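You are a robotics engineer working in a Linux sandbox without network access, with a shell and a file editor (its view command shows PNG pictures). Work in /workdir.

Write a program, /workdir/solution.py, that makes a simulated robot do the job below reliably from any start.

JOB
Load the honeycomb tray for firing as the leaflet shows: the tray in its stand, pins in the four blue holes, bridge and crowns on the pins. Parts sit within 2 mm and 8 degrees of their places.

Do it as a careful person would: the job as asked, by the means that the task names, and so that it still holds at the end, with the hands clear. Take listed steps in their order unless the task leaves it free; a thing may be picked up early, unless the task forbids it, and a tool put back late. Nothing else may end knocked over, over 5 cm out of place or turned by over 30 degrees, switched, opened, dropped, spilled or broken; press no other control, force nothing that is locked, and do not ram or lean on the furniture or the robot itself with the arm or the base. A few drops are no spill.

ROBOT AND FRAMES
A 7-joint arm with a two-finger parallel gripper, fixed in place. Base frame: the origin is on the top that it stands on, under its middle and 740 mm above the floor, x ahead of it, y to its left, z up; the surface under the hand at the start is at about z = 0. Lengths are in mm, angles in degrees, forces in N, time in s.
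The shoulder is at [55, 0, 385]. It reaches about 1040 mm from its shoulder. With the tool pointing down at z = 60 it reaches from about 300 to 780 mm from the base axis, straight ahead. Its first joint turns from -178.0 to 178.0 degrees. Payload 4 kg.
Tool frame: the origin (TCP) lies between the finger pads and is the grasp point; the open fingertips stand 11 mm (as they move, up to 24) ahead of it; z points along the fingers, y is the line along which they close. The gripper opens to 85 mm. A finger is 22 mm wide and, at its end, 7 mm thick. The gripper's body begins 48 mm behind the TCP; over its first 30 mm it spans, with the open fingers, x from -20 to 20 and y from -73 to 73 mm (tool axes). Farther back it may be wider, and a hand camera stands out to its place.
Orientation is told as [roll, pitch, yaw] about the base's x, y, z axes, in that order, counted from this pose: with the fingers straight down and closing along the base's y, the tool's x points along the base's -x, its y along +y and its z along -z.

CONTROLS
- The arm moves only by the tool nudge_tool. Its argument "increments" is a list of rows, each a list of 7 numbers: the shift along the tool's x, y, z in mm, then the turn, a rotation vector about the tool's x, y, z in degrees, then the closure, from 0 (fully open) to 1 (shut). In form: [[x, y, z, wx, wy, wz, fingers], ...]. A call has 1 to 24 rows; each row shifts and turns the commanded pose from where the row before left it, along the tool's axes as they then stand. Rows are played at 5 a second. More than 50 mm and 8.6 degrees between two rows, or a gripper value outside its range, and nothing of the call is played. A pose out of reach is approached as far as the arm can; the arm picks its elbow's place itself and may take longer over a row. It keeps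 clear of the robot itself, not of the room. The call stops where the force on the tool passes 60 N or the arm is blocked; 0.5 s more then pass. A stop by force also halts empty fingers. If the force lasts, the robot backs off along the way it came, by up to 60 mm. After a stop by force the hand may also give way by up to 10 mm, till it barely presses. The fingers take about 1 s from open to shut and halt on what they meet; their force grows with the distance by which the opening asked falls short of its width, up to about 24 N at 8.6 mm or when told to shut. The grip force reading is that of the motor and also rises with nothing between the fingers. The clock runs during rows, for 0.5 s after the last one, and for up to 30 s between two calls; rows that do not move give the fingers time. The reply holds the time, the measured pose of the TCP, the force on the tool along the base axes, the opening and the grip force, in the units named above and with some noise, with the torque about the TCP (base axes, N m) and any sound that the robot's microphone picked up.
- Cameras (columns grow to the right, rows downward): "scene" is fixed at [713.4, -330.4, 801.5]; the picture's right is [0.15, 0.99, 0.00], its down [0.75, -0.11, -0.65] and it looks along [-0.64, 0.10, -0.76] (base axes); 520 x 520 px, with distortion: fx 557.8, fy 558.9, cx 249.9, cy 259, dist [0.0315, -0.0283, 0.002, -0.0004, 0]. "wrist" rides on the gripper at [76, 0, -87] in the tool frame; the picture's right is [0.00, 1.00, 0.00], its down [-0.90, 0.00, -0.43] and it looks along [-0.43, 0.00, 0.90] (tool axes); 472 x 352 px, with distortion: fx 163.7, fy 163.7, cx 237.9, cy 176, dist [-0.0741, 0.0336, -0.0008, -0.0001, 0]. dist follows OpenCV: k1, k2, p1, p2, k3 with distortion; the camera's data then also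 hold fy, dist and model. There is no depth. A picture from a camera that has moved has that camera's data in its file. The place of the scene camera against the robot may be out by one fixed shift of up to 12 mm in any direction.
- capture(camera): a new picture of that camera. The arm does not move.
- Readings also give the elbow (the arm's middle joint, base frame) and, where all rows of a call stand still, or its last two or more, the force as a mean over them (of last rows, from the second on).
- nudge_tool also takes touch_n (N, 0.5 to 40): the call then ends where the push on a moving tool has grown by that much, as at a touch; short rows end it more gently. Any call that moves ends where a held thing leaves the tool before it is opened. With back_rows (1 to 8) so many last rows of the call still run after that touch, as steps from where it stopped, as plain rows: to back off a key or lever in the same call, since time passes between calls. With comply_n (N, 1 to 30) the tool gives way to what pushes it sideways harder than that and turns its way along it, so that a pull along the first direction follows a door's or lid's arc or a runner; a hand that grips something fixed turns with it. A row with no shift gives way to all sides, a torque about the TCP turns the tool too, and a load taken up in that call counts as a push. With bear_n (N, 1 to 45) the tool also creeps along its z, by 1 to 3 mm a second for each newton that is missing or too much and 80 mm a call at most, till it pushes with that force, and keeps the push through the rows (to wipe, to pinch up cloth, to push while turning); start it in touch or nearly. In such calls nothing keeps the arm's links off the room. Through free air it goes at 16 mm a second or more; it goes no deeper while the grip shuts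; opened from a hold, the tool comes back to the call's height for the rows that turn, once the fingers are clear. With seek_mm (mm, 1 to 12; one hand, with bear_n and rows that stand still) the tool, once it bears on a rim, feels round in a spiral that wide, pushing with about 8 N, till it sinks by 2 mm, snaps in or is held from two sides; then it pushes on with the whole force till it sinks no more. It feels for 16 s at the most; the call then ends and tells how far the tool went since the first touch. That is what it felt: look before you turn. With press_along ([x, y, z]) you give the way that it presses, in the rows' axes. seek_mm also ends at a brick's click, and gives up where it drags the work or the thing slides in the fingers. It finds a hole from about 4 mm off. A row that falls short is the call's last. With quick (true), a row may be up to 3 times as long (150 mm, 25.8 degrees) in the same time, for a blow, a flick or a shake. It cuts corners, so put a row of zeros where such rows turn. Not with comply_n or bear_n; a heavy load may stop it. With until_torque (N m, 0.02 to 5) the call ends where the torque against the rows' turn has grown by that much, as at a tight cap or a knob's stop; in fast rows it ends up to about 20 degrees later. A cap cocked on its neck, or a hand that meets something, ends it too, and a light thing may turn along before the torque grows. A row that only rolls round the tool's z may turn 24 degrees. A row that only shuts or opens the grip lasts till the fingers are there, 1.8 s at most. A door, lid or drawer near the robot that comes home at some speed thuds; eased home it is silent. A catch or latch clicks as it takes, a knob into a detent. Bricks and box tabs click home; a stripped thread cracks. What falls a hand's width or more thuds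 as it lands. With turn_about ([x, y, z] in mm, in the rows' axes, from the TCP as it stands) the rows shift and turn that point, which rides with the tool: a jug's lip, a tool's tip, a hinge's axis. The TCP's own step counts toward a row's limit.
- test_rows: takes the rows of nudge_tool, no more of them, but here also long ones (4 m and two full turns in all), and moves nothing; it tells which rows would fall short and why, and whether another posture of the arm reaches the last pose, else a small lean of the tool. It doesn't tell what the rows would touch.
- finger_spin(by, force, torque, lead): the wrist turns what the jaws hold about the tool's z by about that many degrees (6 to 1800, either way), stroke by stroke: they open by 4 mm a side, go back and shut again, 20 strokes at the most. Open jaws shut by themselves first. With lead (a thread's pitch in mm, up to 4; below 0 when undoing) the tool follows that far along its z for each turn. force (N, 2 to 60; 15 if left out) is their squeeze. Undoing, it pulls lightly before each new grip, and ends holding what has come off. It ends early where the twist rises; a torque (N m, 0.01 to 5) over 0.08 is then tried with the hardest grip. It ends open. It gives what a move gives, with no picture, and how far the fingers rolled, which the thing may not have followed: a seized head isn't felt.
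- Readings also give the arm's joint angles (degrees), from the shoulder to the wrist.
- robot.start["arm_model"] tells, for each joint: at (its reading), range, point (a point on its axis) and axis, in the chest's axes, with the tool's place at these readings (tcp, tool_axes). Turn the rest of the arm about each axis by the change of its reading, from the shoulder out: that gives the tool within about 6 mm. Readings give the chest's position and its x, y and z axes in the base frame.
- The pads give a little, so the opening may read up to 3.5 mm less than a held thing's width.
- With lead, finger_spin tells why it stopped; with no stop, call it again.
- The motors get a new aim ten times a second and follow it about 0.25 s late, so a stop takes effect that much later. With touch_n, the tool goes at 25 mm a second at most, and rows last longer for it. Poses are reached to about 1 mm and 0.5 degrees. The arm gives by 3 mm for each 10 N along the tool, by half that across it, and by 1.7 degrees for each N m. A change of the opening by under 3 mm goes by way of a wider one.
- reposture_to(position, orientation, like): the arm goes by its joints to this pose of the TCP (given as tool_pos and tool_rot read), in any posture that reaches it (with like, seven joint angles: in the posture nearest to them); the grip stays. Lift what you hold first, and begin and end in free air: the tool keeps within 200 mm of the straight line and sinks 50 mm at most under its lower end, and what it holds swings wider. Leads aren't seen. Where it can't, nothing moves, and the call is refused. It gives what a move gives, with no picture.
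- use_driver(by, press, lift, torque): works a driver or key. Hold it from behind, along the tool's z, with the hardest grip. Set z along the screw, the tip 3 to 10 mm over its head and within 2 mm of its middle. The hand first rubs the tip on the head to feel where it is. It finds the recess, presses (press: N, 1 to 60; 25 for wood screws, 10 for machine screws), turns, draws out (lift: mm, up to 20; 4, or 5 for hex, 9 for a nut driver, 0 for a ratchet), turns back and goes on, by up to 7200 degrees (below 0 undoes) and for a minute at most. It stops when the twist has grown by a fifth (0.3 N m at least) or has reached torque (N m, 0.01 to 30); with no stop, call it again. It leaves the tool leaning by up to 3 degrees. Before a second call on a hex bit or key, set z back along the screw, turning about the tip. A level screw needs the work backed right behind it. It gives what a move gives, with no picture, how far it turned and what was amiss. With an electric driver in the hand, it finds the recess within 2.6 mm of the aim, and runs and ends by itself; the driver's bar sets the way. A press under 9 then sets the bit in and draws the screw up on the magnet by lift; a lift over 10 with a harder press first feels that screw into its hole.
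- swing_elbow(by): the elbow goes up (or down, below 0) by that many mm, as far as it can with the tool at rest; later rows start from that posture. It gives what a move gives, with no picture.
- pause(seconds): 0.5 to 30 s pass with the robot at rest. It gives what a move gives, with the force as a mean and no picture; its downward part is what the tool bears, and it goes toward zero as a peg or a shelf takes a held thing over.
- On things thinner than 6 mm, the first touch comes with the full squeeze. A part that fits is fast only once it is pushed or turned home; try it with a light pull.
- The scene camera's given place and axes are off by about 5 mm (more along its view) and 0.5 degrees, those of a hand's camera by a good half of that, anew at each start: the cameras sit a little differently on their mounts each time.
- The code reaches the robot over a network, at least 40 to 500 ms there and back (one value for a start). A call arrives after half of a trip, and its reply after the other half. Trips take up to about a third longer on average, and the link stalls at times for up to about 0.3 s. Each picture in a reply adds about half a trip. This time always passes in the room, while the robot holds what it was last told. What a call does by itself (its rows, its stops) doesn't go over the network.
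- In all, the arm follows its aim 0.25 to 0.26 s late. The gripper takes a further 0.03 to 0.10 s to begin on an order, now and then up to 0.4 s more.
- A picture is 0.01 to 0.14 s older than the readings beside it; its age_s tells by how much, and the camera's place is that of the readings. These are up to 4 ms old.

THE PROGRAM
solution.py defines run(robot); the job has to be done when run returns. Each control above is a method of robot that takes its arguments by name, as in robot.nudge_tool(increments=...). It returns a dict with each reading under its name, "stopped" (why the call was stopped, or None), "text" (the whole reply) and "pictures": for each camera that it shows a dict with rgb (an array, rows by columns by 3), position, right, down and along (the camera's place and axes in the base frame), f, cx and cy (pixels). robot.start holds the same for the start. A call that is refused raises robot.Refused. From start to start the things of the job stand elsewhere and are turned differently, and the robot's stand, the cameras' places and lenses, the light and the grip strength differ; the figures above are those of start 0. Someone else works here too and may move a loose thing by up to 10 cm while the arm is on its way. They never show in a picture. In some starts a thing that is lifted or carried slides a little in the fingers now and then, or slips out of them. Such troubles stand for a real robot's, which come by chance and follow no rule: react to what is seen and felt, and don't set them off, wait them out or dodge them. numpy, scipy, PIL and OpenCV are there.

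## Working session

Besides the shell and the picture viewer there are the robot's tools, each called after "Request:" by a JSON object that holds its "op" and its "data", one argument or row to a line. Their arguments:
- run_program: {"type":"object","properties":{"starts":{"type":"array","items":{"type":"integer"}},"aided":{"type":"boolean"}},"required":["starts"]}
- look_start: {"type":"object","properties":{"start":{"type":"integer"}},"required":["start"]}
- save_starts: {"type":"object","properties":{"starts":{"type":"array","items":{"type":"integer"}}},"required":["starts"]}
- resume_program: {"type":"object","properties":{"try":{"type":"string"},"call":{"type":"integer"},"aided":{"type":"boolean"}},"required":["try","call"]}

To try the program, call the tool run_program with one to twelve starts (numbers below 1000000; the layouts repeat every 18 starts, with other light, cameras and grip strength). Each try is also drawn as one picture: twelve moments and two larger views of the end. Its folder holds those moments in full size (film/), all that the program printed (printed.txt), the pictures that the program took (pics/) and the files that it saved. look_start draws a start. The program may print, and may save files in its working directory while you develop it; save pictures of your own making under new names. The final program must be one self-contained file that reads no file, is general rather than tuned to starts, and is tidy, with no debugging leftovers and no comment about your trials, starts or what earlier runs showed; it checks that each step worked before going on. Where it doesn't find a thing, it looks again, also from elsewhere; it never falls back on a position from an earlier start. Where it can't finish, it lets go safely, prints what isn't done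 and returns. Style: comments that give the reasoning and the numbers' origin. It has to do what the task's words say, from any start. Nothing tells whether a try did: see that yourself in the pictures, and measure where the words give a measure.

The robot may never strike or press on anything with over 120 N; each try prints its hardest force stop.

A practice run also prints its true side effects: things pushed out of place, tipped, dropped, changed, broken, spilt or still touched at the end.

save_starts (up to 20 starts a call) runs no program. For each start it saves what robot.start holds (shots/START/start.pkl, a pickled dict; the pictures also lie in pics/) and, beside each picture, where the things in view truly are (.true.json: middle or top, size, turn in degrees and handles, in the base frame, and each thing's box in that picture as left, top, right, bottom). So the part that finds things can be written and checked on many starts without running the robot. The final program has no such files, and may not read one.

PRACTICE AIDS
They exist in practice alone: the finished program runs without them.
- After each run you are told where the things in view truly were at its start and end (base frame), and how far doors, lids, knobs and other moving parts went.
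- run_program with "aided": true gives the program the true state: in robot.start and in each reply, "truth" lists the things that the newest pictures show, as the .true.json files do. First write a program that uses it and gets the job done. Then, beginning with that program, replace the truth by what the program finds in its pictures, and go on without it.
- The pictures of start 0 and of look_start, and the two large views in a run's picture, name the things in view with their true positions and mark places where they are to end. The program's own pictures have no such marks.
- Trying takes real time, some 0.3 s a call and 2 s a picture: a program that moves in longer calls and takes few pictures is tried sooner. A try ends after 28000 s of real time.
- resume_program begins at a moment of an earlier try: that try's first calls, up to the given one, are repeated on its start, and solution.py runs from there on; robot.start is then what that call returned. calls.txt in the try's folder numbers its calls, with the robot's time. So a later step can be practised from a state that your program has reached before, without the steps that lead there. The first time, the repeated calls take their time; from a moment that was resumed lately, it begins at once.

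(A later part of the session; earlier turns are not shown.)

```bash
cd /workdir && cat dev/build.sh && bash dev/build.sh final && wc solution.py && ls dev runs | tail -80
```

```text
#!/bin/bash
# build.sh [final]
cd /workdir
if [ "$1" = final ]; then cat dev/p0.py dev/p1.py dev/p2.py dev/p3.py | grep -v '#DBG' > solution.py
else cat dev/p0.py dev/p1.py dev/p2.py dev/dbg.py dev/p3.py > solution.py; fi
python3 -m py_compile solution.py && wc -l solution.py; rm -rf __pycache__
1402 solution.py
 1402  9240 72542 solution.py
015_start23
015_start24
015_start25
015_start26
015_start27
015_start28
015_start29
015_start30
015_start31
016_start32
016_start33
016_start34
016_start35
016_start36
016_start37
016_start38
016_start39
017_start32
017_start41
018_start42
018_start43
019_start44
019_start45
019_start46
020_start47
020_start48
021_start47
021_start48
022_start48
022_start49
022_start50
022_start51
023_start49
023_start52
023_start53
023_start54
024_start55
024_start56
024_start57
024_start58
024_start59
024_start60
025_start61
025_start62
025_start63
025_start64
025_start65
025_start66
026_start67
026_start68
026_start69
026_start70
026_start71
026_start72
027_start73
027_start74
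027_start75
027_start76
027_start77
027_start78
027_start79
027_start80
027_start81
027_start82
027_start83
027_start84
028_start54
028_start61
028_start76
029_start54
029_start58
029_start61
029_start64
029_start72
029_start76
030_start72
031_start64
031_start72
031_start76
031_start79
```

```bash
cd /workdir && sed -n 1,420p solution.py
```

```text
"""Loads the honeycomb tray for firing, in the leaflet's order: the tray into its stand, a pin into
each of the four blue holes, the bridge on the close pair of pins, a crown on each of the others.

The fits are tighter than the cameras' mounting errors, so the hand camera is first calibrated on
the tray's grid of holes, and every part is then measured from close above. After each step the
tray is inspected, and the first thing that it lacks is done next. A part that has slipped out of
the fingers is searched for, brought to a clear spot, stood up and loaded from there.

Lengths are in mm, angles in degrees, forces in N; positions are in the base frame unless said.
"""
import collections
import contextlib
import itertools

import cv2
import numpy as np
from scipy.optimize import least_squares
from scipy.spatial.transform import Rotation

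UP = np.array([0.0, 0.0, 1.0])
FINGERS_DOWN = np.diag([-1.0, 1.0, -1.0])      # the tool's axes at tool_rot = 0
STILL = [0.0] * 6
FULL_OPENING = 85.0
WRIST_BACK = 309.0      # TCP to the wrist's centre, from the arm model
WRIST_RANGE = (268.0, 700.0)    # from the shoulder: 243 with the elbow at its stop, 730 stretched
FINGER_HALF = 11.0      # half a finger's width
FINGER_THICK = 12.0     # 7 mm at its very end, and thicker from 6 mm above that


class Trouble(Exception):
    """A step that cannot be finished."""


class Retry(Exception):
    """A try at a step that went wrong in a way that another try may mend."""


def turn(vector):
    return Rotation.from_rotvec(vector, degrees=True).as_matrix()


def turn_of(matrix):
    return Rotation.from_matrix(matrix).as_rotvec(degrees=True)


def heading(degrees):
    return np.array([np.cos(np.radians(degrees)), np.sin(np.radians(degrees)), 0.0])


def bearing(vector):
    return float(np.degrees(np.arctan2(vector[1], vector[0])))


def wrap(degrees, period=360.0):
    return (degrees + period / 2) % period - period / 2


def unit(vector):
    return vector / np.linalg.norm(vector)


def tilt_to(axis):
    """The shortest turn (a rotation vector) that takes the vertical to this axis."""
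    normal = np.cross(UP, axis)
    size = np.linalg.norm(normal)
    return normal / max(size, 1e-9) * np.degrees(np.arctan2(size, axis[2]))


def tool_axes(yaw, lean=0.0):
    """Fingers down at this yaw, leant about the closing line toward the camera's side."""
    return turn(UP * yaw) @ turn([0, -lean, 0]) @ FINGERS_DOWN


def split_axes(axes):
    """A tool orientation as (yaw, tilt): first the yaw, then the tilt about a level axis."""
    tilt = tilt_to(-axes[:, 2])
    return bearing(-(turn(-tilt) @ axes)[:, 0]), tilt


def tip_reach(opening):
    """How far the fingertips stand ahead of the TCP: they swing on 57 mm links, 11 mm when open."""
    return np.sqrt(57.15 ** 2 - (opening / 2 - 5.6) ** 2) - 33.0


def fingertip(opening, offset=0.0):
    """In the tool's frame, a point on the line midway between the fingertips' edges."""
    return np.array([offset, 0.0, tip_reach(opening)])


class Hand:
    """Moves the tool to poses given in the base frame."""

    def __init__(self, robot):
        self.robot = robot
        self.state = robot.start
        self.closure, self.holding = 0.0, False
        model = robot.start["arm_model"]
        first, second = np.array(model["point"][:2]) + robot.start["chest position"]
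        self.shoulder = np.array([first[0], first[1], second[2]])

    @property
    def pos(self):
        return np.array(self.state["tool_pos"], float)

    @property
    def axes(self):
        rot = Rotation.from_euler("xyz", self.state["tool_rot"], degrees=True)
        return rot.as_matrix() @ FINGERS_DOWN

    @property
    def width(self):
        return self.state["gripper_width"]

    def easy_yaw(self, pos):
        """The yaw at which the last joint is in the middle of its range: camera outward."""
        return bearing(pos - self.shoulder) + 180.0

    def twist(self, pos, axes):
        return wrap(split_axes(axes)[0] - self.easy_yaw(pos))

    def room(self, pos, axes):
        """How far the wrist is from where the arm is folded or stretched to its limit."""
        distance = np.linalg.norm(pos - WRIST_BACK * axes[:, 2] - self.shoulder)
        return min(distance - WRIST_RANGE[0], WRIST_RANGE[1] - distance)

    def is_empty(self):
        """Fingers with nothing between them reach the opening that they are asked for."""
        return self.width < FULL_OPENING * (1 - self.closure) + 1.5

    def play(self, rows, **options):
        """Plays rows of [shift, turn] with the present closure; False if the call was stopped."""
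        rows = [[float(v) for v in row] + [self.closure] for row in rows]
        for first in range(0, len(rows), 24):
            self.state = self.robot.nudge_tool(increments=rows[first:first + 24], **options)
            stopped = self.state["stopped"] or ""
            if "left the tool" in stopped or self.holding and self.is_empty():
                self.holding = False
                raise Retry("it slipped out of the fingers")
            if stopped:
                return False
        return True

    def rows_to(self, poses, step):
        """Rows through the poses. Yaw and tilt change separately, and the yaw goes the way
        round that the last joint allows."""
        rows, pos, axes = [], self.pos, self.axes
        for goal, goal_axes in poses:
            start, (yaw, tilt), tilt_end = pos, split_axes(axes), split_axes(goal_axes)[1]
            swing = (self.twist(goal, goal_axes) - self.twist(pos, axes)
                     + wrap(self.easy_yaw(goal) - self.easy_yaw(pos)))
            count = int(max(np.linalg.norm(goal - start) / step,
                            np.hypot(swing, np.linalg.norm(tilt_end - tilt)) / 7.5)) + 1
            for share in np.arange(1, count + 1) / count:
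                new_pos = start + share * (goal - start)
                new_axes = turn(tilt + share * (tilt_end - tilt)) @ tool_axes(yaw + share * swing)
                rows.append([*axes.T @ (new_pos - pos), *turn_of(axes.T @ new_axes)])
                pos, axes = new_pos, new_axes
        return rows

    def move(self, *poses, step=30.0):
        """Free travel; the last, still row lets the arm settle before it is read."""
        if not self.play(self.rows_to(poses, step) + [STILL]):
            raise Retry(f"the arm was stopped on its way ({self.state['stopped']})")
        goal, axes = poses[-1]
        if np.linalg.norm(goal - self.pos) > 25 or np.linalg.norm(turn_of(axes @ self.axes.T)) > 8:
            raise Retry("the arm fell short of its goal")
        # At the edge of its reach the arm lays its elbow over to one side, and would leave it there.
        if abs(self.state["joint angles"][2]) > 40 and self.room(self.pos, self.axes) > 0:
            self.state = self.robot.swing_elbow(by=400)

    def is_contorted(self):
        """Close to the robot the wrist goes through its straight position and may come out turned
        over, which leaves the last joint no room. An upright hand needs joints 3 and 5 within 70."""
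        angles = self.state["joint angles"]
        return -self.axes[2, 2] > 0.8 and max(abs(angles[2]), abs(angles[4])) > 80

    def straighten(self, pos):
        """Goes by the joints to an upright hand at this place, with the elbow up and no joint twisted."""
        yaw = self.easy_yaw(pos)
        with contextlib.suppress(self.robot.Refused):
            self.state = self.robot.reposture_to(position=pos.tolist(), orientation=[0.0, 0.0, wrap(yaw)],
                                                 like=[wrap(yaw + 180), 30.0, 0.0, 120.0, 0.0, 30.0, 0.0])

    def shift(self, vector, step, **options):
        """A short straight move in whole millimetres, the arm's own steps. Told to give way only
        at 30 N, the arm keeps its line to 0.3 mm instead of 1 mm."""
        vector = np.round(vector)
        count = int(np.linalg.norm(vector) / step) + 1
        return self.play([[*self.axes.T @ vector / count, 0, 0, 0]] * count, comply_n=30, **options)

    def lower(self, height, step=1.5):
        """Down to this height of the TCP; True if it touched something first. 4 N is well above
        the force reading's noise, and at 1.5 mm a row the late stop adds about 6 N."""
        return not self.shift(UP * (height - self.pos[2]), step, touch_n=4)

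    def rise(self, height):
        if self.pos[2] < height - 1:
            self.shift(UP * (height - self.pos[2]), 12.0)

    def lift(self, height):
        """Rises with a new load. No part weighs 4 N: such a pull means that the fingers have
        caught something fixed as well."""
        start = self.pos[2]
        if not self.shift(UP * 12, 4.0, touch_n=4):
            self.lower(start)
            raise Retry("it does not come free")
        self.rise(height)

    def settle(self, point, target, axes, within):
        """Brings a point that rides with the tool over the target. The arm moves in whole
        millimetres and half degrees; half degrees, on the lever from the TCP to the point,
        make up the fractions."""
        for _ in range(4):
            pos, now = self.pos, self.axes
            askew = turn_of(axes @ now.T)
            if np.linalg.norm((target - pos - now @ point)[:2]) < within and abs(askew).max() < 0.9:
                return
            options = []
            for extra in itertools.product((-0.5, 0, 0.5), (-0.5, 0, 0.5), (0,)):
                rotation = np.round(2 * askew) / 2 + extra
                rest = (target - pos - turn(rotation) @ now @ point) * [1, 1, 0]
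                cost = np.linalg.norm(rest - np.round(rest)) + 0.2 * np.linalg.norm(rotation - askew)
                options.append((cost, [*now.T @ np.round(rest), *now.T @ rotation]))
            row = min(options)[1]
            if not np.any(row):
                return
            self.play([row, STILL], comply_n=30)

    def open(self, opening):
        self.closure, self.holding = float(np.clip(1 - opening / FULL_OPENING, 0, 1)), False
        self.play([STILL])

    def take(self, width, squeeze, slack=1.2):
        """Closes on a thing of this width, asking for so many millimetres less."""
        self.open(width - squeeze)
        if self.is_empty() or abs(self.width - width) > slack:
            raise Retry(f"the fingers closed to {self.width} mm instead of {width} mm")
        self.holding = True


# ---------------------------------------------------------------- the things, in mm
# Sizes are the parts' own, measured in close pictures of them and of the leaflet.

BOARD_HALF = (200.0, 75.0)
BOARD_TOP = 6.0
STAND_RADIUS = 46.0
POCKET_HALF, POCKET_CUT = 28.7, 7.2     # the stand's pocket; two corners on its +y side are cut
POCKET_MID = 24.7                       # height of the middle of the pocket's wall
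POCKET_FLOOR = 22.0
TRAY_HALF, TRAY_CUT, TRAY_THICK = 28.0, 7.0, 13.0
PITCH = 6.0
HOLES = np.array([[x, y, 0.0] for y in np.arange(-21, 22, PITCH) for x in np.arange(-21, 22, PITCH)])
BLUE_HOLES = np.array([[9.0, 15, 0], [-9, 15, 0], [15, -15, 0], [-15, -15, 0]])

# A "tooth" is a crown or the bridge. A crown's length lies across the board, on its post and on
# its pin; the bridge's lies along it.
Kind = collections.namedtuple("Kind", "name length width")
PIN, CROWN, BRIDGE = Kind("pin", 25.0, 4.8), Kind("crown", 9.6, 8.0), Kind("bridge", 26.0, 9.8)
PIN_FOOT = 7.5                          # the narrow end, which goes into a hole
PIN_STANDS = PIN.length - PIN_FOOT      # above the tray
PIN_TOP = 32.0                          # of a pin in its socket
TOOTH_HIGH = 9.0
TOOTH_RIM = 14.0                        # lower edge of a tooth on its posts
POST_FLOOR = TOOTH_RIM - 1.5            # the fingers' floor round a tooth that is still on its post
TOOTH_SINKS = 6.0                       # how far a pin reaches up into a tooth
CROWN_FLATS = 10.0                      # a crown's ends are blunt points, with flats at this angle

# The leaflet's steps after the tray, each with its blue holes: four pins, the bridge on the close
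# pair by the cut corners, and a crown on each of the others.
LOADS = [(PIN, [0]), (PIN, [1]), (PIN, [2]), (PIN, [3]), (BRIDGE, [0, 1]), (CROWN, [2]), (CROWN, [3])]


# ---------------------------------------------------------------- pictures

class Frame:
    """A position and three axes (columns)."""

    def __init__(self, pos, axes):
        self.pos, self.axes = np.array(pos, float), axes

    @classmethod
    def level(cls, pos, yaw=0.0):
        return cls(pos, turn(UP * yaw))

    @property
    def yaw(self):
        return bearing(self.axes[:, 0])

    def outer(self, points):
        return self.pos + np.asarray(points) @ self.axes.T

    def inner(self, points):
        return (np.asarray(points) - self.pos) @ self.axes

    def times(self, other):
        return Frame(self.outer(other.pos), self.axes @ other.axes)

    def inverse(self):
        return Frame(-self.pos @ self.axes, self.axes.T)

    def moved(self, shift=(0, 0, 0), rotation=(0, 0, 0)):
        """Shifted and turned along its own axes."""
        return Frame(self.outer(shift), self.axes @ turn(rotation))


def camera_of(picture):
    axes = np.column_stack([picture["right"], picture["down"], picture["along"]])
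    return Frame(picture["position"], Rotation.from_matrix(axes).as_matrix())


def grid(half, step):
    """Points of a plane, row by row, round its origin; half is a number or (x, y)."""
    xs, ys = (np.arange(-h + step / 2, h, step) for h in np.broadcast_to(half, 2))
    x, y = np.meshgrid(xs, ys)
    return np.dstack([x, y, np.zeros_like(x)])


class View:
    """A picture, its lens and its camera's place."""

    def __init__(self, picture, camera=None, tool=None):
        self.rgb = picture["rgb"].astype(np.float32)
        self.camera, self.tool = camera or camera_of(picture), tool
        self.focal = np.array([picture["f"], picture.get("fy", picture["f"])])
        self.centre = np.array([picture["cx"], picture["cy"]])
        self.dist = picture.get("dist", np.zeros(5))

    def pixels(self, points, camera=None):
        local = (camera or self.camera).inner(points)
        depth = np.maximum(local[..., 2], 1.0)
        x, y = local[..., 0] / depth, local[..., 1] / depth
        k1, k2, p1, p2, k3 = self.dist
        r = np.minimum(x * x + y * y, 5.0)          # the lens polynomial holds only in the picture
        gain = 1 + r * (k1 + r * (k2 + r * k3))
        bent = [x * gain + 2 * p1 * x * y + p2 * (r + 2 * x * x),
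                y * gain + p1 * (r + 2 * y * y) + 2 * p2 * x * y]
        return np.stack(bent, -1) * self.focal + self.centre

    def colours(self, points):
        at = self.pixels(points).astype(np.float32)
        return np.maximum(cv2.remap(self.rgb, at[..., 0], at[..., 1], cv2.INTER_CUBIC), 0)

    def plan(self, frame, half, step):
        """The picture laid flat on the frame's xy plane, to scale."""
        return self.colours(frame.outer(grid(half, step)))


def blur(image, sigma):
    return cv2.GaussianBlur(image.astype(np.float32), (0, 0), sigma)


def light(rgb):
    """Brightness as a logarithm, so that differences do not depend on the exposure."""
    return np.log(rgb.mean(-1) + 8)


def warmth(rgb):
    """Yellow against blue, as a logarithm: a colour cast only adds a constant."""
    return np.log(rgb[..., :2].mean(-1) + 8) - np.log(rgb[..., 2] + 8)


def peak(score):
    return np.unravel_index(np.argmax(score), score.shape)


def correlate(image, pattern, least):
    """Normalised correlation that fades where the image varies by less than 'least'."""
    pattern = (pattern - pattern.mean()) / pattern.std() / pattern.size
    flat = np.full_like(pattern, 1 / pattern.size)
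    match, mean, square = (cv2.matchTemplate(a, b, cv2.TM_CCORR)
                           for a, b in ((image, pattern), (image, flat), (image * image, flat)))
    return match / np.sqrt(np.maximum(square - mean * mean, 0) + least ** 2)


def find_board(view, around, half, yaws, step):
    """The board is a rectangle bluer than the table along all four of its edges.
    Gives its frame and the share of its outline that shows this."""
    best = (-np.inf, None)
    along, across = (round(h / step) for h in BOARD_HALF)
    gap = max(1, round(3 / step))
    for yaw in yaws:
        frame = Frame.level([*around[:2], BOARD_TOP], yaw)
        warm = blur(warmth(view.plan(frame, half, step)), 0.7 * gap)
        # 0.1 is about half the step in warmth from board to table; tanh keeps stronger edges,
        # of other things, from counting for more
        rise_x = np.tanh((np.roll(warm, -gap, 1) - np.roll(warm, gap, 1)) / 0.1)
        rise_y = np.tanh((np.roll(warm, -gap, 0) - np.roll(warm, gap, 0)) / 0.1)
        ends, sides = cv2.blur(rise_x, (1, 2 * across + 1)), cv2.blur(rise_y, (2 * along + 1, 1))
        score = (np.roll(ends, -along, 1) - np.roll(ends, along, 1)
                 + np.roll(sides, -across, 0) - np.roll(sides, across, 0)) / 4
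        score[:across] = score[-across:] = score[:, :along] = score[:, -along:] = -1
        at = peak(score)
        if score[at] > best[0]:
            best = (score[at], frame.moved(grid(half, step)[at]))
    return best[1], best[0]


def find_leaflet(view, board):
    """The leaflet's foot is the nearest long straight edge beyond which the table turns paper
    white. Gives a frame on that edge whose y points away from the board, or None."""
    found, half, step = [], (160.0, 330.0), 2.0
    for yaw in board.yaw + np.r_[np.arange(-30, 31, 1.5), np.arange(150, 211, 1.5)]:
        frame = Frame.level([*board.pos[:2], 0], yaw)
        rgb = view.plan(frame, half, step)
        blue = np.log(rgb[..., 2] + 8)
        rise = np.clip((blue[3:] - blue[:-3]) / 0.15, -1, 1) * (rgb[:-3].mean(-1) > 35)
        score, ys = rise.mean(1), grid(half, step)[1:-2, 0, 1]
        score[ys < BOARD_HALF[1] + 15] = 0
        found += [(score[i], ys[i], frame) for i in np.flatnonzero(score > 0.45)]
    if not found:
        return None
    top = max(score for score, _, _ in found)
    nearest = min(y for score, y, _ in found if score > 0.75 * top)
    _, y, frame = max((f for f in found if f[1] < nearest + 8), key=lambda f: f[0])
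    return frame.moved([0, y, 0])


def spot_tray(view, around, half, allowed):
    """The tray in a picture from afar, where only its rim and blue holes show: the best fit of
    its pattern, in brightness and warmth, among the allowed places, and how good it is (to 1)."""
```

```bash
cd /workdir && sed -n 420,900p solution.py
```

```text
    its pattern, in brightness and warmth, among the allowed places, and how good it is (to 1)."""
    fine, step, inner = 0.25, 2.0, TRAY_HALF - 1
    x, y, _ = np.moveaxis(grid(inner, fine), -1, 0)
    hole = (abs(x % PITCH - 3) < 1.85) & (abs(y % PITCH - 3) < 1.85) & (abs(x) < 24) & (abs(y) < 24)
    blue = np.any([(abs(x - bx) < 3) & (abs(y - by) < 3) for bx, by, _ in BLUE_HOLES], 0)
    size, best = round(2 * inner / step), (-np.inf, None)
    bright, warm = (cv2.resize(blur(layer, 2 / fine), (size, size), interpolation=cv2.INTER_AREA)
                    for layer in (1.0 - (hole | blue), 1.0 - blue))
    for yaw in range(0, 360, 10):
        frame = Frame.level([*around[:2], TRAY_THICK + 3], yaw)
        rgb, middles = view.plan(frame, half, step), frame.outer(grid(half - inner + step / 2, step))
        score = (correlate(blur(np.log(rgb[..., 0] + 8), 0.7), bright, 0.04)
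                 + correlate(blur(warmth(rgb), 0.7), warm, 0.02)) / 2 * allowed(middles)
        at = peak(score)
        if score[at] > best[0]:
            best = (score[at], middles[at])
    return best[1], best[0]


def see_holes(view, tray):
    """The holes that show, and their pixels. Each hole's offset is the phase of the darkness
    in its cell; darkness is clipped so that lit and unlit hole walls count alike."""
    step, cell = 0.25, 24
    red = view.plan(tray, 27.0, step)[..., 0]
    top = blur(cv2.dilate(red, np.ones((cell + 1, cell + 1))), 10)
    dark = np.clip(1 - red / (top + 1), 0.1, 0.5)[12:-12, 12:-12]
    cells = dark.reshape(8, cell, 8, cell).transpose(0, 2, 1, 3).reshape(64, cell, cell)
    wave = np.exp(2j * np.pi * np.arange(-3 + step / 2, 3, step) / PITCH) / cell
    phases = np.column_stack([cells.mean(1) @ wave, cells.mean(2) @ wave])
    shows = abs(phases).min(1) > 0.02
    offsets = np.column_stack([np.angle(phases) * PITCH / (2 * np.pi), np.zeros(64)])
    return HOLES[shows], view.pixels(tray.outer((HOLES + offsets)[shows]))


def fit_pose(view, frame, points, pixels):
    """The frame, moved so that these of its points fall on these pixels, and the median miss."""
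    fit = least_squares(lambda x: (view.pixels(frame.moved(x[:3], x[3:]).outer(points)) - pixels).ravel(),
                        np.zeros(6), loss="soft_l1", f_scale=0.3, max_nfev=40)
    return frame.moved(fit.x[:3], fit.x[3:]), np.median(abs(fit.fun))


class Sighting:
    """The tray's full pose from one close picture and a guess good to 2 mm, with the holes that
    gave it. A good fit misses them by about 0.15 px."""

    def __init__(self, view, tray):
        self.view, self.tray, self.miss = view, tray, np.inf
        for _ in range(4):
            self.holes, self.pixels = see_holes(view, self.tray)
            if len(self.holes) < 30:
                self.miss = np.inf
                break
            self.tray, self.miss = fit_pose(view, self.tray, self.holes, self.pixels)
        self.good = self.miss < 0.4


def spots(level, step, radius, least):
    """The cells where the level peaks and tops all of a ring round it by 'least', best first."""
    size = round(radius / step)
    ring = cv2.circle(np.zeros((2 * size + 1,) * 2, np.uint8), (size, size), size, 1)
    lead = level - cv2.dilate(level, ring)
    cells = np.argwhere((lead > least) & (level == cv2.dilate(level, np.ones((size + 1,) * 2))))
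    return sorted(map(tuple, cells), key=lambda cell: -lead[cell])


def sight_tray(view, plane, half):
    """The tray near this frame, at any yaw and tilt, or None. Its blue holes are cool spots in
    warm surroundings, and their trapezium fits only one way round."""
    step, model = 0.5, np.column_stack([BLUE_HOLES[:, :2], np.ones(4)])
    cool = -blur(warmth(view.plan(plane, half, step)), 1.5 / step)
    marks = [grid(half, step)[cell] for cell in spots(cool, step, 7.5, 0.08)[:6]]
    sightings = []
    for four in map(np.array, itertools.permutations(marks, 4)):
        affine = np.linalg.lstsq(model, four, rcond=None)[0]
        left, scales, right = np.linalg.svd(affine[:2, :2])
        if (abs(model @ affine - four).max() > 1.5 or np.linalg.det(affine[:2, :2]) < 0
                or scales[0] > 1.5 or scales[1] < 0.55):
            continue
        flat = plane.moved(affine[2], UP * bearing((left @ right)[0]))
        # a flat thing tilted toward or away from the camera looks much alike: try both
        for tilt in (0, 25, -25):
            guess = flat.moved(rotation=tilt * np.array([*left[:, 0], 0]))
            guess = fit_pose(view, guess, BLUE_HOLES, view.pixels(plane.outer(four)))[0]
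            sightings.append(Sighting(view, guess))
    return min((s for s in sightings if s.good), key=lambda s: s.miss, default=None)


def pocket_outline():
    """Points along the pocket's walls, clear of the corners, and the outward normal at each."""
    h, c = POCKET_HALF, POCKET_HALF - POCKET_CUT
    corners = np.array([[-h, -h, 0], [h, -h, 0], [h, c, 0], [c, h, 0], [-c, h, 0], [-h, c, 0]])
    points, normals = [], []
    for start, end in zip(corners, np.roll(corners, -1, 0)):
        way, length = unit(end - start), np.linalg.norm(end - start)
        for distance in np.linspace(2.5, length - 2.5, max(6, int(length / 2.5))):
            points.append(start + way * distance)
            normals.append(np.cross(way, UP))
    return np.array(points), np.array(normals)


def fit_pocket(view, guess):
    """Seen from above its middle, the pocket's walls are thin dark lines. Gives the pocket's
    level frame, +y toward the cut corners, or None."""
    points, normals = pocket_outline()
    step, half, best = 0.5, 44.0, (-np.inf, None)
    pattern = np.zeros((128, 128), np.float32)
    for column, row, _ in np.round((points + 32) / step - 0.5).astype(int):
        pattern[row, column] = 1
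    pattern = blur(pattern, 1.5)
    for yaw in (quarter + small for quarter in (0, 90, 180, 270) for small in (-3, 0, 3)):
        frame = guess.moved(rotation=UP * yaw)
        image = light(view.plan(frame, half, step))
        lines = cv2.morphologyEx(image, cv2.MORPH_BLACKHAT, np.ones((9, 9)))
        score = cv2.matchTemplate(np.minimum(lines, 0.25), pattern, cv2.TM_CCOEFF_NORMED)
        row, col = peak(score)
        if score[row, col] > best[0]:
            best = (score[row, col], frame.moved([col * step + 32 - half, row * step + 32 - half, 0]))
    pocket, across = best[1], np.arange(-3.0, 3.01, 0.1)
    for _ in range(3):
        lines = pocket.outer(points[:, None] + normals[:, None] * across[:, None])
        profiles = cv2.blur(light(view.colours(lines)), (5, 1))
        depth = np.minimum(profiles[:, :-24], profiles[:, 24:]) - profiles[:, 12:-12]
        offset, strength = across[12:-12][depth.argmax(1)], depth.max(1)
        use = strength > 0.06
        if use.sum() < 0.45 * len(points):
            return None
        # unknowns: shift, turn (radians) and the walls' common offset, which takes up depth errors
        design = np.column_stack([normals[:, :2], np.cross(points, normals)[:, 2], np.ones(len(points))])
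        x = least_squares(lambda x: (design @ x - offset)[use], np.zeros(4), loss="cauchy", f_scale=0.2).x
        pocket = pocket.moved([x[0], x[1], 0], UP * np.degrees(x[2]))
    return pocket if np.median(abs(design @ x - offset)[use]) < 0.3 else None


def calibrate(nominal, groups):
    """Fits the hand camera's mount to groups of sightings in which the tray lay still. Gives the
    mount, the tray's last pose, and whether all agree. Errors are scaled by what is usual: 0.5 px
    for a hole, 0.17 mm for a reading of the tool, and for the mount 0.3 degrees, 2.5 mm sideways
    and 4 mm along its view."""
    sightings = [(number, s) for number, group in enumerate(groups) for s in group]
    first_jitter = 6 + 6 * len(groups)

    def unpack(x):
        frames = [nominal] + [group[-1].tray for group in groups]
        return [frame.moved(d[:3], d[3:]) for frame, d in zip(frames, x[:first_jitter].reshape(-1, 6))]

    def errors(x):
        mount, *trays = unpack(x)
        parts = [x[:3] / [2.5, 2.5, 4.0], x[3:6] / 0.3, x[first_jitter:] / 0.17]
        for (number, s), jitter in zip(sightings, x[first_jitter:].reshape(-1, 3)):
            camera = Frame(s.view.tool.pos + jitter, s.view.tool.axes).times(mount)
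            parts.append((s.view.pixels(trays[number].outer(s.holes), camera) - s.pixels).ravel() / 0.5)
        return np.concatenate(parts)

    fit = least_squares(errors, np.zeros(first_jitter + 3 * len(sightings)), method="lm")
    mount, *trays = unpack(fit.x)
    last = fit.fun[-sightings[-1][1].pixels.size:]
    agrees = np.abs(fit.x[first_jitter:]).max() < 0.8 and np.median(abs(last)) < 1.0
    return mount, trays[-1], agrees


def weighted_middle(weight, points):
    return np.tensordot(weight, points, 2) / weight.sum()


def find_pin_tops(view, frame, half):
    """The tops of upright pins in the frame's plane. In blue light such a top is a small spot,
    brighter than the holder or the yellow tray 4.5 mm round it."""
    step, tops = 0.25, []
    points, blue = frame.outer(grid(half, step)), view.plan(frame, half, step)[..., 2]
    for row, col in spots(blur(np.log(blue + 8), 0.7 / step), step, 4.5, 0.2):
        near = np.s_[max(row - 12, 0):row + 13, max(col - 12, 0):col + 13]
        top = weighted_middle(np.maximum(blue[near] - 0.75 * blue[near].max(), 0), points[near])
        if all(np.linalg.norm(top - other) > 8 for other in tops):      # else a glint on its side
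            tops.append(top)
    return tops


def has_pin(view, tray, hole):
    """Whether a pin's top shows over this hole. A pin leans by up to 1.5 mm in its hole."""
    top = tray.moved(hole + UP * PIN_STANDS)
    return any(np.linalg.norm(pin - top.pos) < 2.5 for pin in find_pin_tops(view, top, 9.0))


def has_tooth(view, tray, hole):
    """Whether a tooth hides the pin in this hole. Porcelain is about 0.05 less warm than the
    tray; a bare pin or a blue hole is 0.2 less."""
    plain = np.median(warmth(view.plan(tray, 24.0, 0.5)))
    over = warmth(view.plan(tray.moved(hole + UP * PIN_STANDS), (3.0, 3.5), 0.5))
    return np.percentile(over, 15) > plain - 0.12


def find_shapes(level, frame, half, step, least):
    """The patches of a plan in which the level tops 'least', if they lie whole within it. Gives
    for each its frame (x along its length), its length, its width and its level summed over it."""
    points, shapes = grid(half, step), []
    count, labels, stats, _ = cv2.connectedComponentsWithStats((level > least).astype(np.uint8))
    for label in range(1, count):
        left, top, wide, high, area = stats[label]
        if min(left, top, level.shape[1] - left - wide, level.shape[0] - top - high) < 1 or area * step ** 2 < 12:
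            continue
        inside = labels == label
        # The outline runs at about half the patch's own level, however bright that is.
        weight = np.clip(level / np.percentile(level[inside], 75), 0.3, 0.6) - 0.3
        weight *= cv2.dilate(inside.astype(np.uint8), np.ones((5, 5)))
        middle = weighted_middle(weight, points)
        spread = (points - middle)[..., :2]
        sizes, ways = np.linalg.eigh(weighted_middle(weight, spread[..., None] * spread[..., None, :]))
        width, length = np.sqrt(13 * sizes)              # 12 for a rectangle, 16 for an ellipse
        yaw = wrap(bearing(ways[:, 1]), 180.0)
        shapes.append((frame.moved(middle, UP * yaw), length, width, level[inside].sum() * step ** 2))
    return shapes


def disc(radius, step):
    return cv2.getStructuringElement(cv2.MORPH_ELLIPSE, (2 * round(radius / step) + 1,) * 2)


def pin_outline(view, frame, half, step):
    """A plan that is 1 on a lying pin and 0 round it. A pin is a narrow ridge, bright in blue; it is
    scaled by its own brightness nearby, because the hand may shade one end."""
    blue = blur(np.log(view.plan(frame, half, step)[..., 2] + 8), 0.3 / step)
    ridge = cv2.morphologyEx(blue, cv2.MORPH_TOPHAT, disc(4, step))
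    return ridge / np.maximum(cv2.dilate(ridge, disc(4, step)), 0.3)


def find_on_board(view, frame, half, kind):
    """Frames of the teeth or lying pins of this kind whose middles are in the frame's plane.
    Porcelain is yellow against the blue-grey board; the measure is linear in the colours, so that
    blur does not shift the outline."""
    step = 0.25
    if kind is PIN:
        level, least = pin_outline(view, frame, half, step), 0.5
    else:
        rgb = view.plan(frame, half, step)
        rgb /= np.median(rgb.reshape(-1, 3), 0)
        level, least = blur(rgb[..., :2].mean(-1) - rgb[..., 2], 0.5 / step), 0.15
    return [part for part, length, width, _ in find_shapes(level, frame, half, step, least)
            if abs(length - kind.length) < 4.5 and abs(width - kind.width) < 3]


def find_new(before, after, frame, half):
    """What has turned brighter or warmer between two pictures from one place, as (amount, frame).
    It must also stand out from what lies round it, which a shadow that has gone does not. Blurring
    by 2 mm takes out the tray's holes, and 1 mm of leeway the edges that shift between pictures."""
    def layers(view):
        rgb = blur(np.log(view.plan(frame, half, step) + 8), 2 / step)
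        return np.dstack([rgb, 1.5 * (rgb[..., 0] - rgb[..., 2])])

    step = 0.5
    old, new = layers(before), layers(after)
    gain = new - cv2.dilate(old, disc(1, step)) - np.median(new - old, (0, 1))
    level = np.minimum(gain, cv2.morphologyEx(new, cv2.MORPH_TOPHAT, np.ones((41, 41)))).max(-1)
    level[after.pixels(frame.outer(grid(half, step)))[..., 1] > after.centre[1]] = 0      # the fingers' half
    return [(amount, part) for part, _, _, amount in find_shapes(level, frame, half, step, 0.08)]


def pin_way(view, pin):
    """The bearing of a lying pin's foot: the way round in which its silhouette fits better."""
    step = 0.25
    x, y, _ = np.moveaxis(grid((15.0, 4.0), step), -1, 0)
    radius = np.interp(x, [-12.5, -4, 5, 5.1, 12.5], [1.6, 2.4, 2.4, 1.5, 1.5], left=0, right=0)
    silhouette = blur(abs(y) < radius, 0.6 / step)
    fits = [correlate(pin_outline(view, pin.moved(rotation=UP * way), (17.0, 8.0), step), silhouette, 0.01).max()
            for way in (0, 180)]
    return pin.yaw + 180.0 * np.argmax(fits)


def tooth_way(view, tooth, kind, any_way):
    """The bearing from a lying tooth's cusps to its rim, or None if it stands upright. From above,
    an upright tooth has grooves all round its middle, a lying one a single notch between its cusps,
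    and one on its cusps a dark hollow; any way suits that, as long as it is across a bridge."""
    step = 0.25
    ends = [tooth.moved([x, 0, 3]) for x in ((9, -9) if kind is BRIDGE else (0,))]
    turns = np.array([90, 270]) if kind is BRIDGE else np.arange(0, 360, 5)
    points = grid(6.0, step)
    radius = np.linalg.norm(points, axis=-1)
    top = np.mean([light(view.plan(end, 6.0, step)) for end in ends], 0)
    hollow = top[abs(radius - 3.25) < 0.25].mean() - top[radius < 1.5].mean()
    dark = cv2.morphologyEx(top, cv2.MORPH_BLACKHAT, disc(1.75, step))
    grooves = min(dark[(radius < 3) & (points @ heading(side) > 0.8)].mean() for side in range(0, 360, 15))
    if hollow > 0.14:                   # 0.25 or more on its cusps, else 0.05 or less
        return min(tooth.yaw + turns, key=lambda way: abs(wrap(way - any_way)))
    if grooves > 0.011:                 # about 0.04 upright, under 0.009 lying
        return None

    def notch(angle):
        strip = np.mean([light(view.plan(end.moved(2.9 * heading(angle), UP * angle), (1.25, 2.625), step))
                         for end in ends], 0)
        return cv2.morphologyEx(strip, cv2.MORPH_BLACKHAT, np.ones((15, 1)))[6:-6].mean()

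    return tooth.yaw + max(turns, key=notch) + 180.0


# ---------------------------------------------------------------- the job

# Spheres (x, y, z, radius) round the open fingers, the gripper, the camera and the wrist.
HULL = np.array([[0, 42, 0, 20], [0, -42, 0, 20], [0, 48, -58, 30], [0, -48, -58, 30],
                 [0, 0, -110, 50], [78, 0, -97, 34], [0, 0, -200, 60], [0, 0, -300, 70]], float)
LEAFLET_LEAN, LEAFLET_TOP = 27.0, 275.0
CARRY = 95.0            # height of the TCP between places: a held pin clears the loaded tray by 6 mm
CLOSE = 185.0           # height of the camera for close pictures, which puts the TCP just above CARRY
STRIPS = (0, -105, 105, -210)   # along the board, the middles of the strips that one close picture covers
FLAT = 70.0             # the lean at which the gripper's 75 mm body still clears the board by 10 mm
TRIES = 8


class Job:
    def __init__(self, robot):
        self.robot, self.hand = robot, Hand(robot)
        self.nominal = self.tool.inverse().times(camera_of(robot.start["pictures"]["wrist"]))
        self.mount, self.groups = self.nominal, []      # the camera's calibration, and what gave it
        self.leaflet = self.board = self.tray = self.seat = None
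        self.holders = {PIN: [], CROWN: [], BRIDGE: []}  # where the small parts were found
        self.handled = []                               # where the fingers have gone for them
        self.tray_grasps = []                           # where the tray lay, and the grasp tried there
        self.before = {}                                # by strip, a picture with no fallen part in it
        self.seated, self.missing = False, list(LOADS)

    @property
    def tool(self):
        return Frame(self.hand.pos, self.hand.axes)

    # ------------------------------------------------------------ moving and looking

    def margin(self, pos, axes):
        """The least of the hand's distances, in mm or degrees, from the leaflet and from the
        arm's limits. The last joint turns about 150 degrees either way with ease."""
        margins = [self.hand.room(pos, axes), 150 - abs(self.hand.twist(pos, axes))]
        if self.leaflet:
            _, y, z = self.leaflet.inner(Frame(pos, axes).outer(HULL[:, :3])).T
            lean = np.radians(LEAFLET_LEAN)
            gaps = np.maximum(z * np.sin(lean) - y * np.cos(lean), z - LEAFLET_TOP)
            margins.append((gaps - HULL[:, 3]).min())
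        return min(margins)

    def gap(self, points, floor):
        """The least level distance from the points to anything that stands above this height."""
        things = [(self.hand.shoulder, 110.0), (self.seat.pos - UP * TRAY_THICK, STAND_RADIUS)]
        things += [(pin.pos, 7.0) for pin in self.holders[PIN]]
        things += [(tooth.pos - UP * TOOTH_HIGH / 2, kind.length / 2)
                   for kind in (CROWN, BRIDGE) for tooth in self.holders[kind]]
        if self.seated:
            things += [(point, 11.0) for point in self.tray.outer(grid(28.5, 19.0)).reshape(-1, 3)]
            things += [(self.tray.outer(BLUE_HOLES[hole] + UP * PIN_STANDS), kind.width / 2)
                       for kind, holes in LOADS if (kind, holes) not in self.missing for hole in holes]
        return min(np.linalg.norm((points - top)[..., :2], axis=-1).min() - radius
                   for top, radius in things if top[2] > floor + 2)

    def is_clear(self, poses):
        """Whether the way through the poses is no tighter than its two ends."""
        frame = self.tool
        needed = min(0, self.margin(*poses[-1]), self.margin(frame.pos, frame.axes)) - 5
        for row in self.hand.rows_to(poses, 30.0):
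            frame = frame.moved(row[:3], row[3:])
            if self.margin(frame.pos, frame.axes) < needed:
                return False
        return True

    def travel(self, pos, axes):
        """To this pose, but no lower than CARRY: straight if that is clear, else by way of the
        board's middle, where the hand has room to turn if it is upright."""
        hand = self.hand
        hand.rise(CARRY)
        if self.board and not hand.holding and hand.is_contorted():
            # A move by the joints may sink by 50 mm and swing the hand about, so it is made up high.
            hand.rise(2 * CARRY)
            hand.straighten(np.array([*self.board.pos[:2], 2.5 * CARRY]))
        pos = np.array([*pos[:2], max(pos[2], CARRY)])
        way = [(pos, axes)]
        if self.board and not self.is_clear(way):
            hub = np.array([*self.board.pos[:2], max(pos[2], hand.pos[2], 130)])
            way = [(hub, tool_axes(split_axes(end)[0])) for end in (hand.axes, axes)] + way
        hand.move(*way)

    def view(self, camera="wrist"):
        picture = self.robot.capture(camera=camera)["pictures"][camera]
        if camera == "scene":
            return View(picture)
        return View(picture, self.tool.times(self.mount), self.tool)

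    def look(self, over, height, yaw, lean=0.0):
        """A picture with the camera over this place, the hand as near this yaw and lean as is clear.
        As a last resort, close to the robot, the camera stands farther out."""
        def pose(change, more, out):
            axes = tool_axes(yaw + change, lean + more)
            eye = np.array([*over[:2], height + 1.5 * more]) - out * heading(self.hand.easy_yaw(over))
            return eye - axes @ self.mount.pos, axes

        def worth(choice):
            return 100 * min(self.margin(*pose(*choice)), 5) - abs(choice[0]) - 5 * choice[1] - 10 * choice[2]

        pos, axes = pose(*max(itertools.product(range(-180, 180, 15), (0, 10, 20), (0, 40, 80, 120)), key=worth))
        self.travel(pos, axes)
        if pos[2] < CARRY - 5:
            self.hand.move((pos, axes))
        return self.view()

    def easy(self, frame):
        """Of the two ways along the frame's x, the one that suits the last joint."""
        yaw = self.hand.easy_yaw(frame.pos)
        return yaw + wrap(frame.yaw - yaw, 180.0)

    # ------------------------------------------------------------ finding things

    def far_views(self):
        """The fixed camera's picture, then pictures from above the leaflet's height, round the robot."""
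        hand = self.hand
        hand.move((hand.pos + UP * max(0, LEAFLET_TOP + 45 - hand.pos[2]), hand.axes))
        yield self.view("scene")
        start = bearing(hand.pos - hand.shoulder)
        for change in (0, 35, 70, 35, 0, -35, -70):
            yield self.look(hand.shoulder + 500 * heading(start + change), 420, start + change + 180)

    def find_board(self):
        """Roughly from afar, then with the leaflet from above. The whole board scores 0.55 to 0.8."""
        for view in self.far_views():
            camera = view.camera
            aim = camera.pos - camera.axes[:, 2] * camera.pos[2] / camera.axes[2, 2]
            rough, score = find_board(view, aim, 450.0, range(0, 180, 3), 5.0)
            if score < 0.45 or np.linalg.norm(rough.pos) > 700:
                continue
            yaw = self.easy(rough)
            view = self.look(rough.pos - 100 * heading(yaw), 410, yaw)
            # The arm may have hidden one end of the board, so allow for half its length.
            board, score = find_board(view, rough.pos, (420.0, 130.0), yaw + np.arange(-5, 5.1, 0.5), 2.0)
            if score > 0.45:
                self.board, self.leaflet = board, find_leaflet(view, board)
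                for along in (0, -200):
                    self.leaflet = self.leaflet or find_leaflet(
                        self.look(board.outer([along, 0, 0]), 410, yaw), board)
                return
        raise Trouble("the firing board was not found")

    def sight(self, view, plane, half):
        """Looks for the tray in a close picture. Each sighting also improves the camera's
        calibration; one that disagrees with the last ones means that the tray has moved."""
        sighting = sight_tray(view, plane, half)
        if sighting is None:
            return False
        agrees = bool(self.groups) and np.linalg.norm(sighting.tray.pos - self.groups[-1][-1].tray.pos) < 14
        if agrees:
            groups = self.groups[:-1] + [self.groups[-1] + [sighting]]
            mount, tray, agrees = calibrate(self.nominal, groups)
        if not agrees:
            groups = [group for group in self.groups if len(group) > 1] + [[sighting]]
            mount, tray, _ = calibrate(self.nominal, groups)
        self.groups, self.mount, self.tray = groups, mount, tray
        return True

    def study_tray(self, around):
        """Sights the tray from above and from three sides: turning the hand shows where the
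        camera sits beside the tool's axis, leaning it shows where along it."""
        easy = self.hand.easy_yaw(around)
        if not self.sight(self.look(around - 40 * heading(easy), CLOSE + 20, easy), Frame.level(around), 110.0):
            return False
        for change, lean, back in ((100, 0, 0), (-100, 0, 0), (0, 25, 110)):
            over = self.tray.pos - back * heading(easy + change)
            self.sight(self.look(over, CLOSE - lean, easy + change, lean), self.tray, 70.0)
        return len(self.groups[-1]) >= 3

    def find_tray(self):
        """Where it was last, else anywhere in reach before the leaflet, which has trays drawn on
        it. From afar the tray scores 0.55 to 0.85, other things about 0.3."""
        def allowed(points):
            inside = np.linalg.norm(points, axis=-1) < 760
            return inside & (self.leaflet.inner(points)[..., 1] < 0) if self.leaflet else inside

        if self.tray and self.study_tray(self.tray.pos):
            return
        for x, y in ((-100, 0), (-200, -120), (50, -120), (-200, 80)):
            over = self.board.outer([x, y, 0])
            for camera in ("wrist", "scene"):
                view = self.look(over, 410, self.board.yaw) if camera == "wrist" else self.view(camera)
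                around, likeness = spot_tray(view, self.board.outer([-60, 0, 0]), 340.0, allowed)
                if likeness > 0.4 and self.study_tray(around):
                    return
        raise Trouble("the tray was not found")

    def find_seat(self):
        """Where the tray's top belongs: the mean of two sights of the stand's pocket, which is
        looked for in the board's middle first and then along it."""
```

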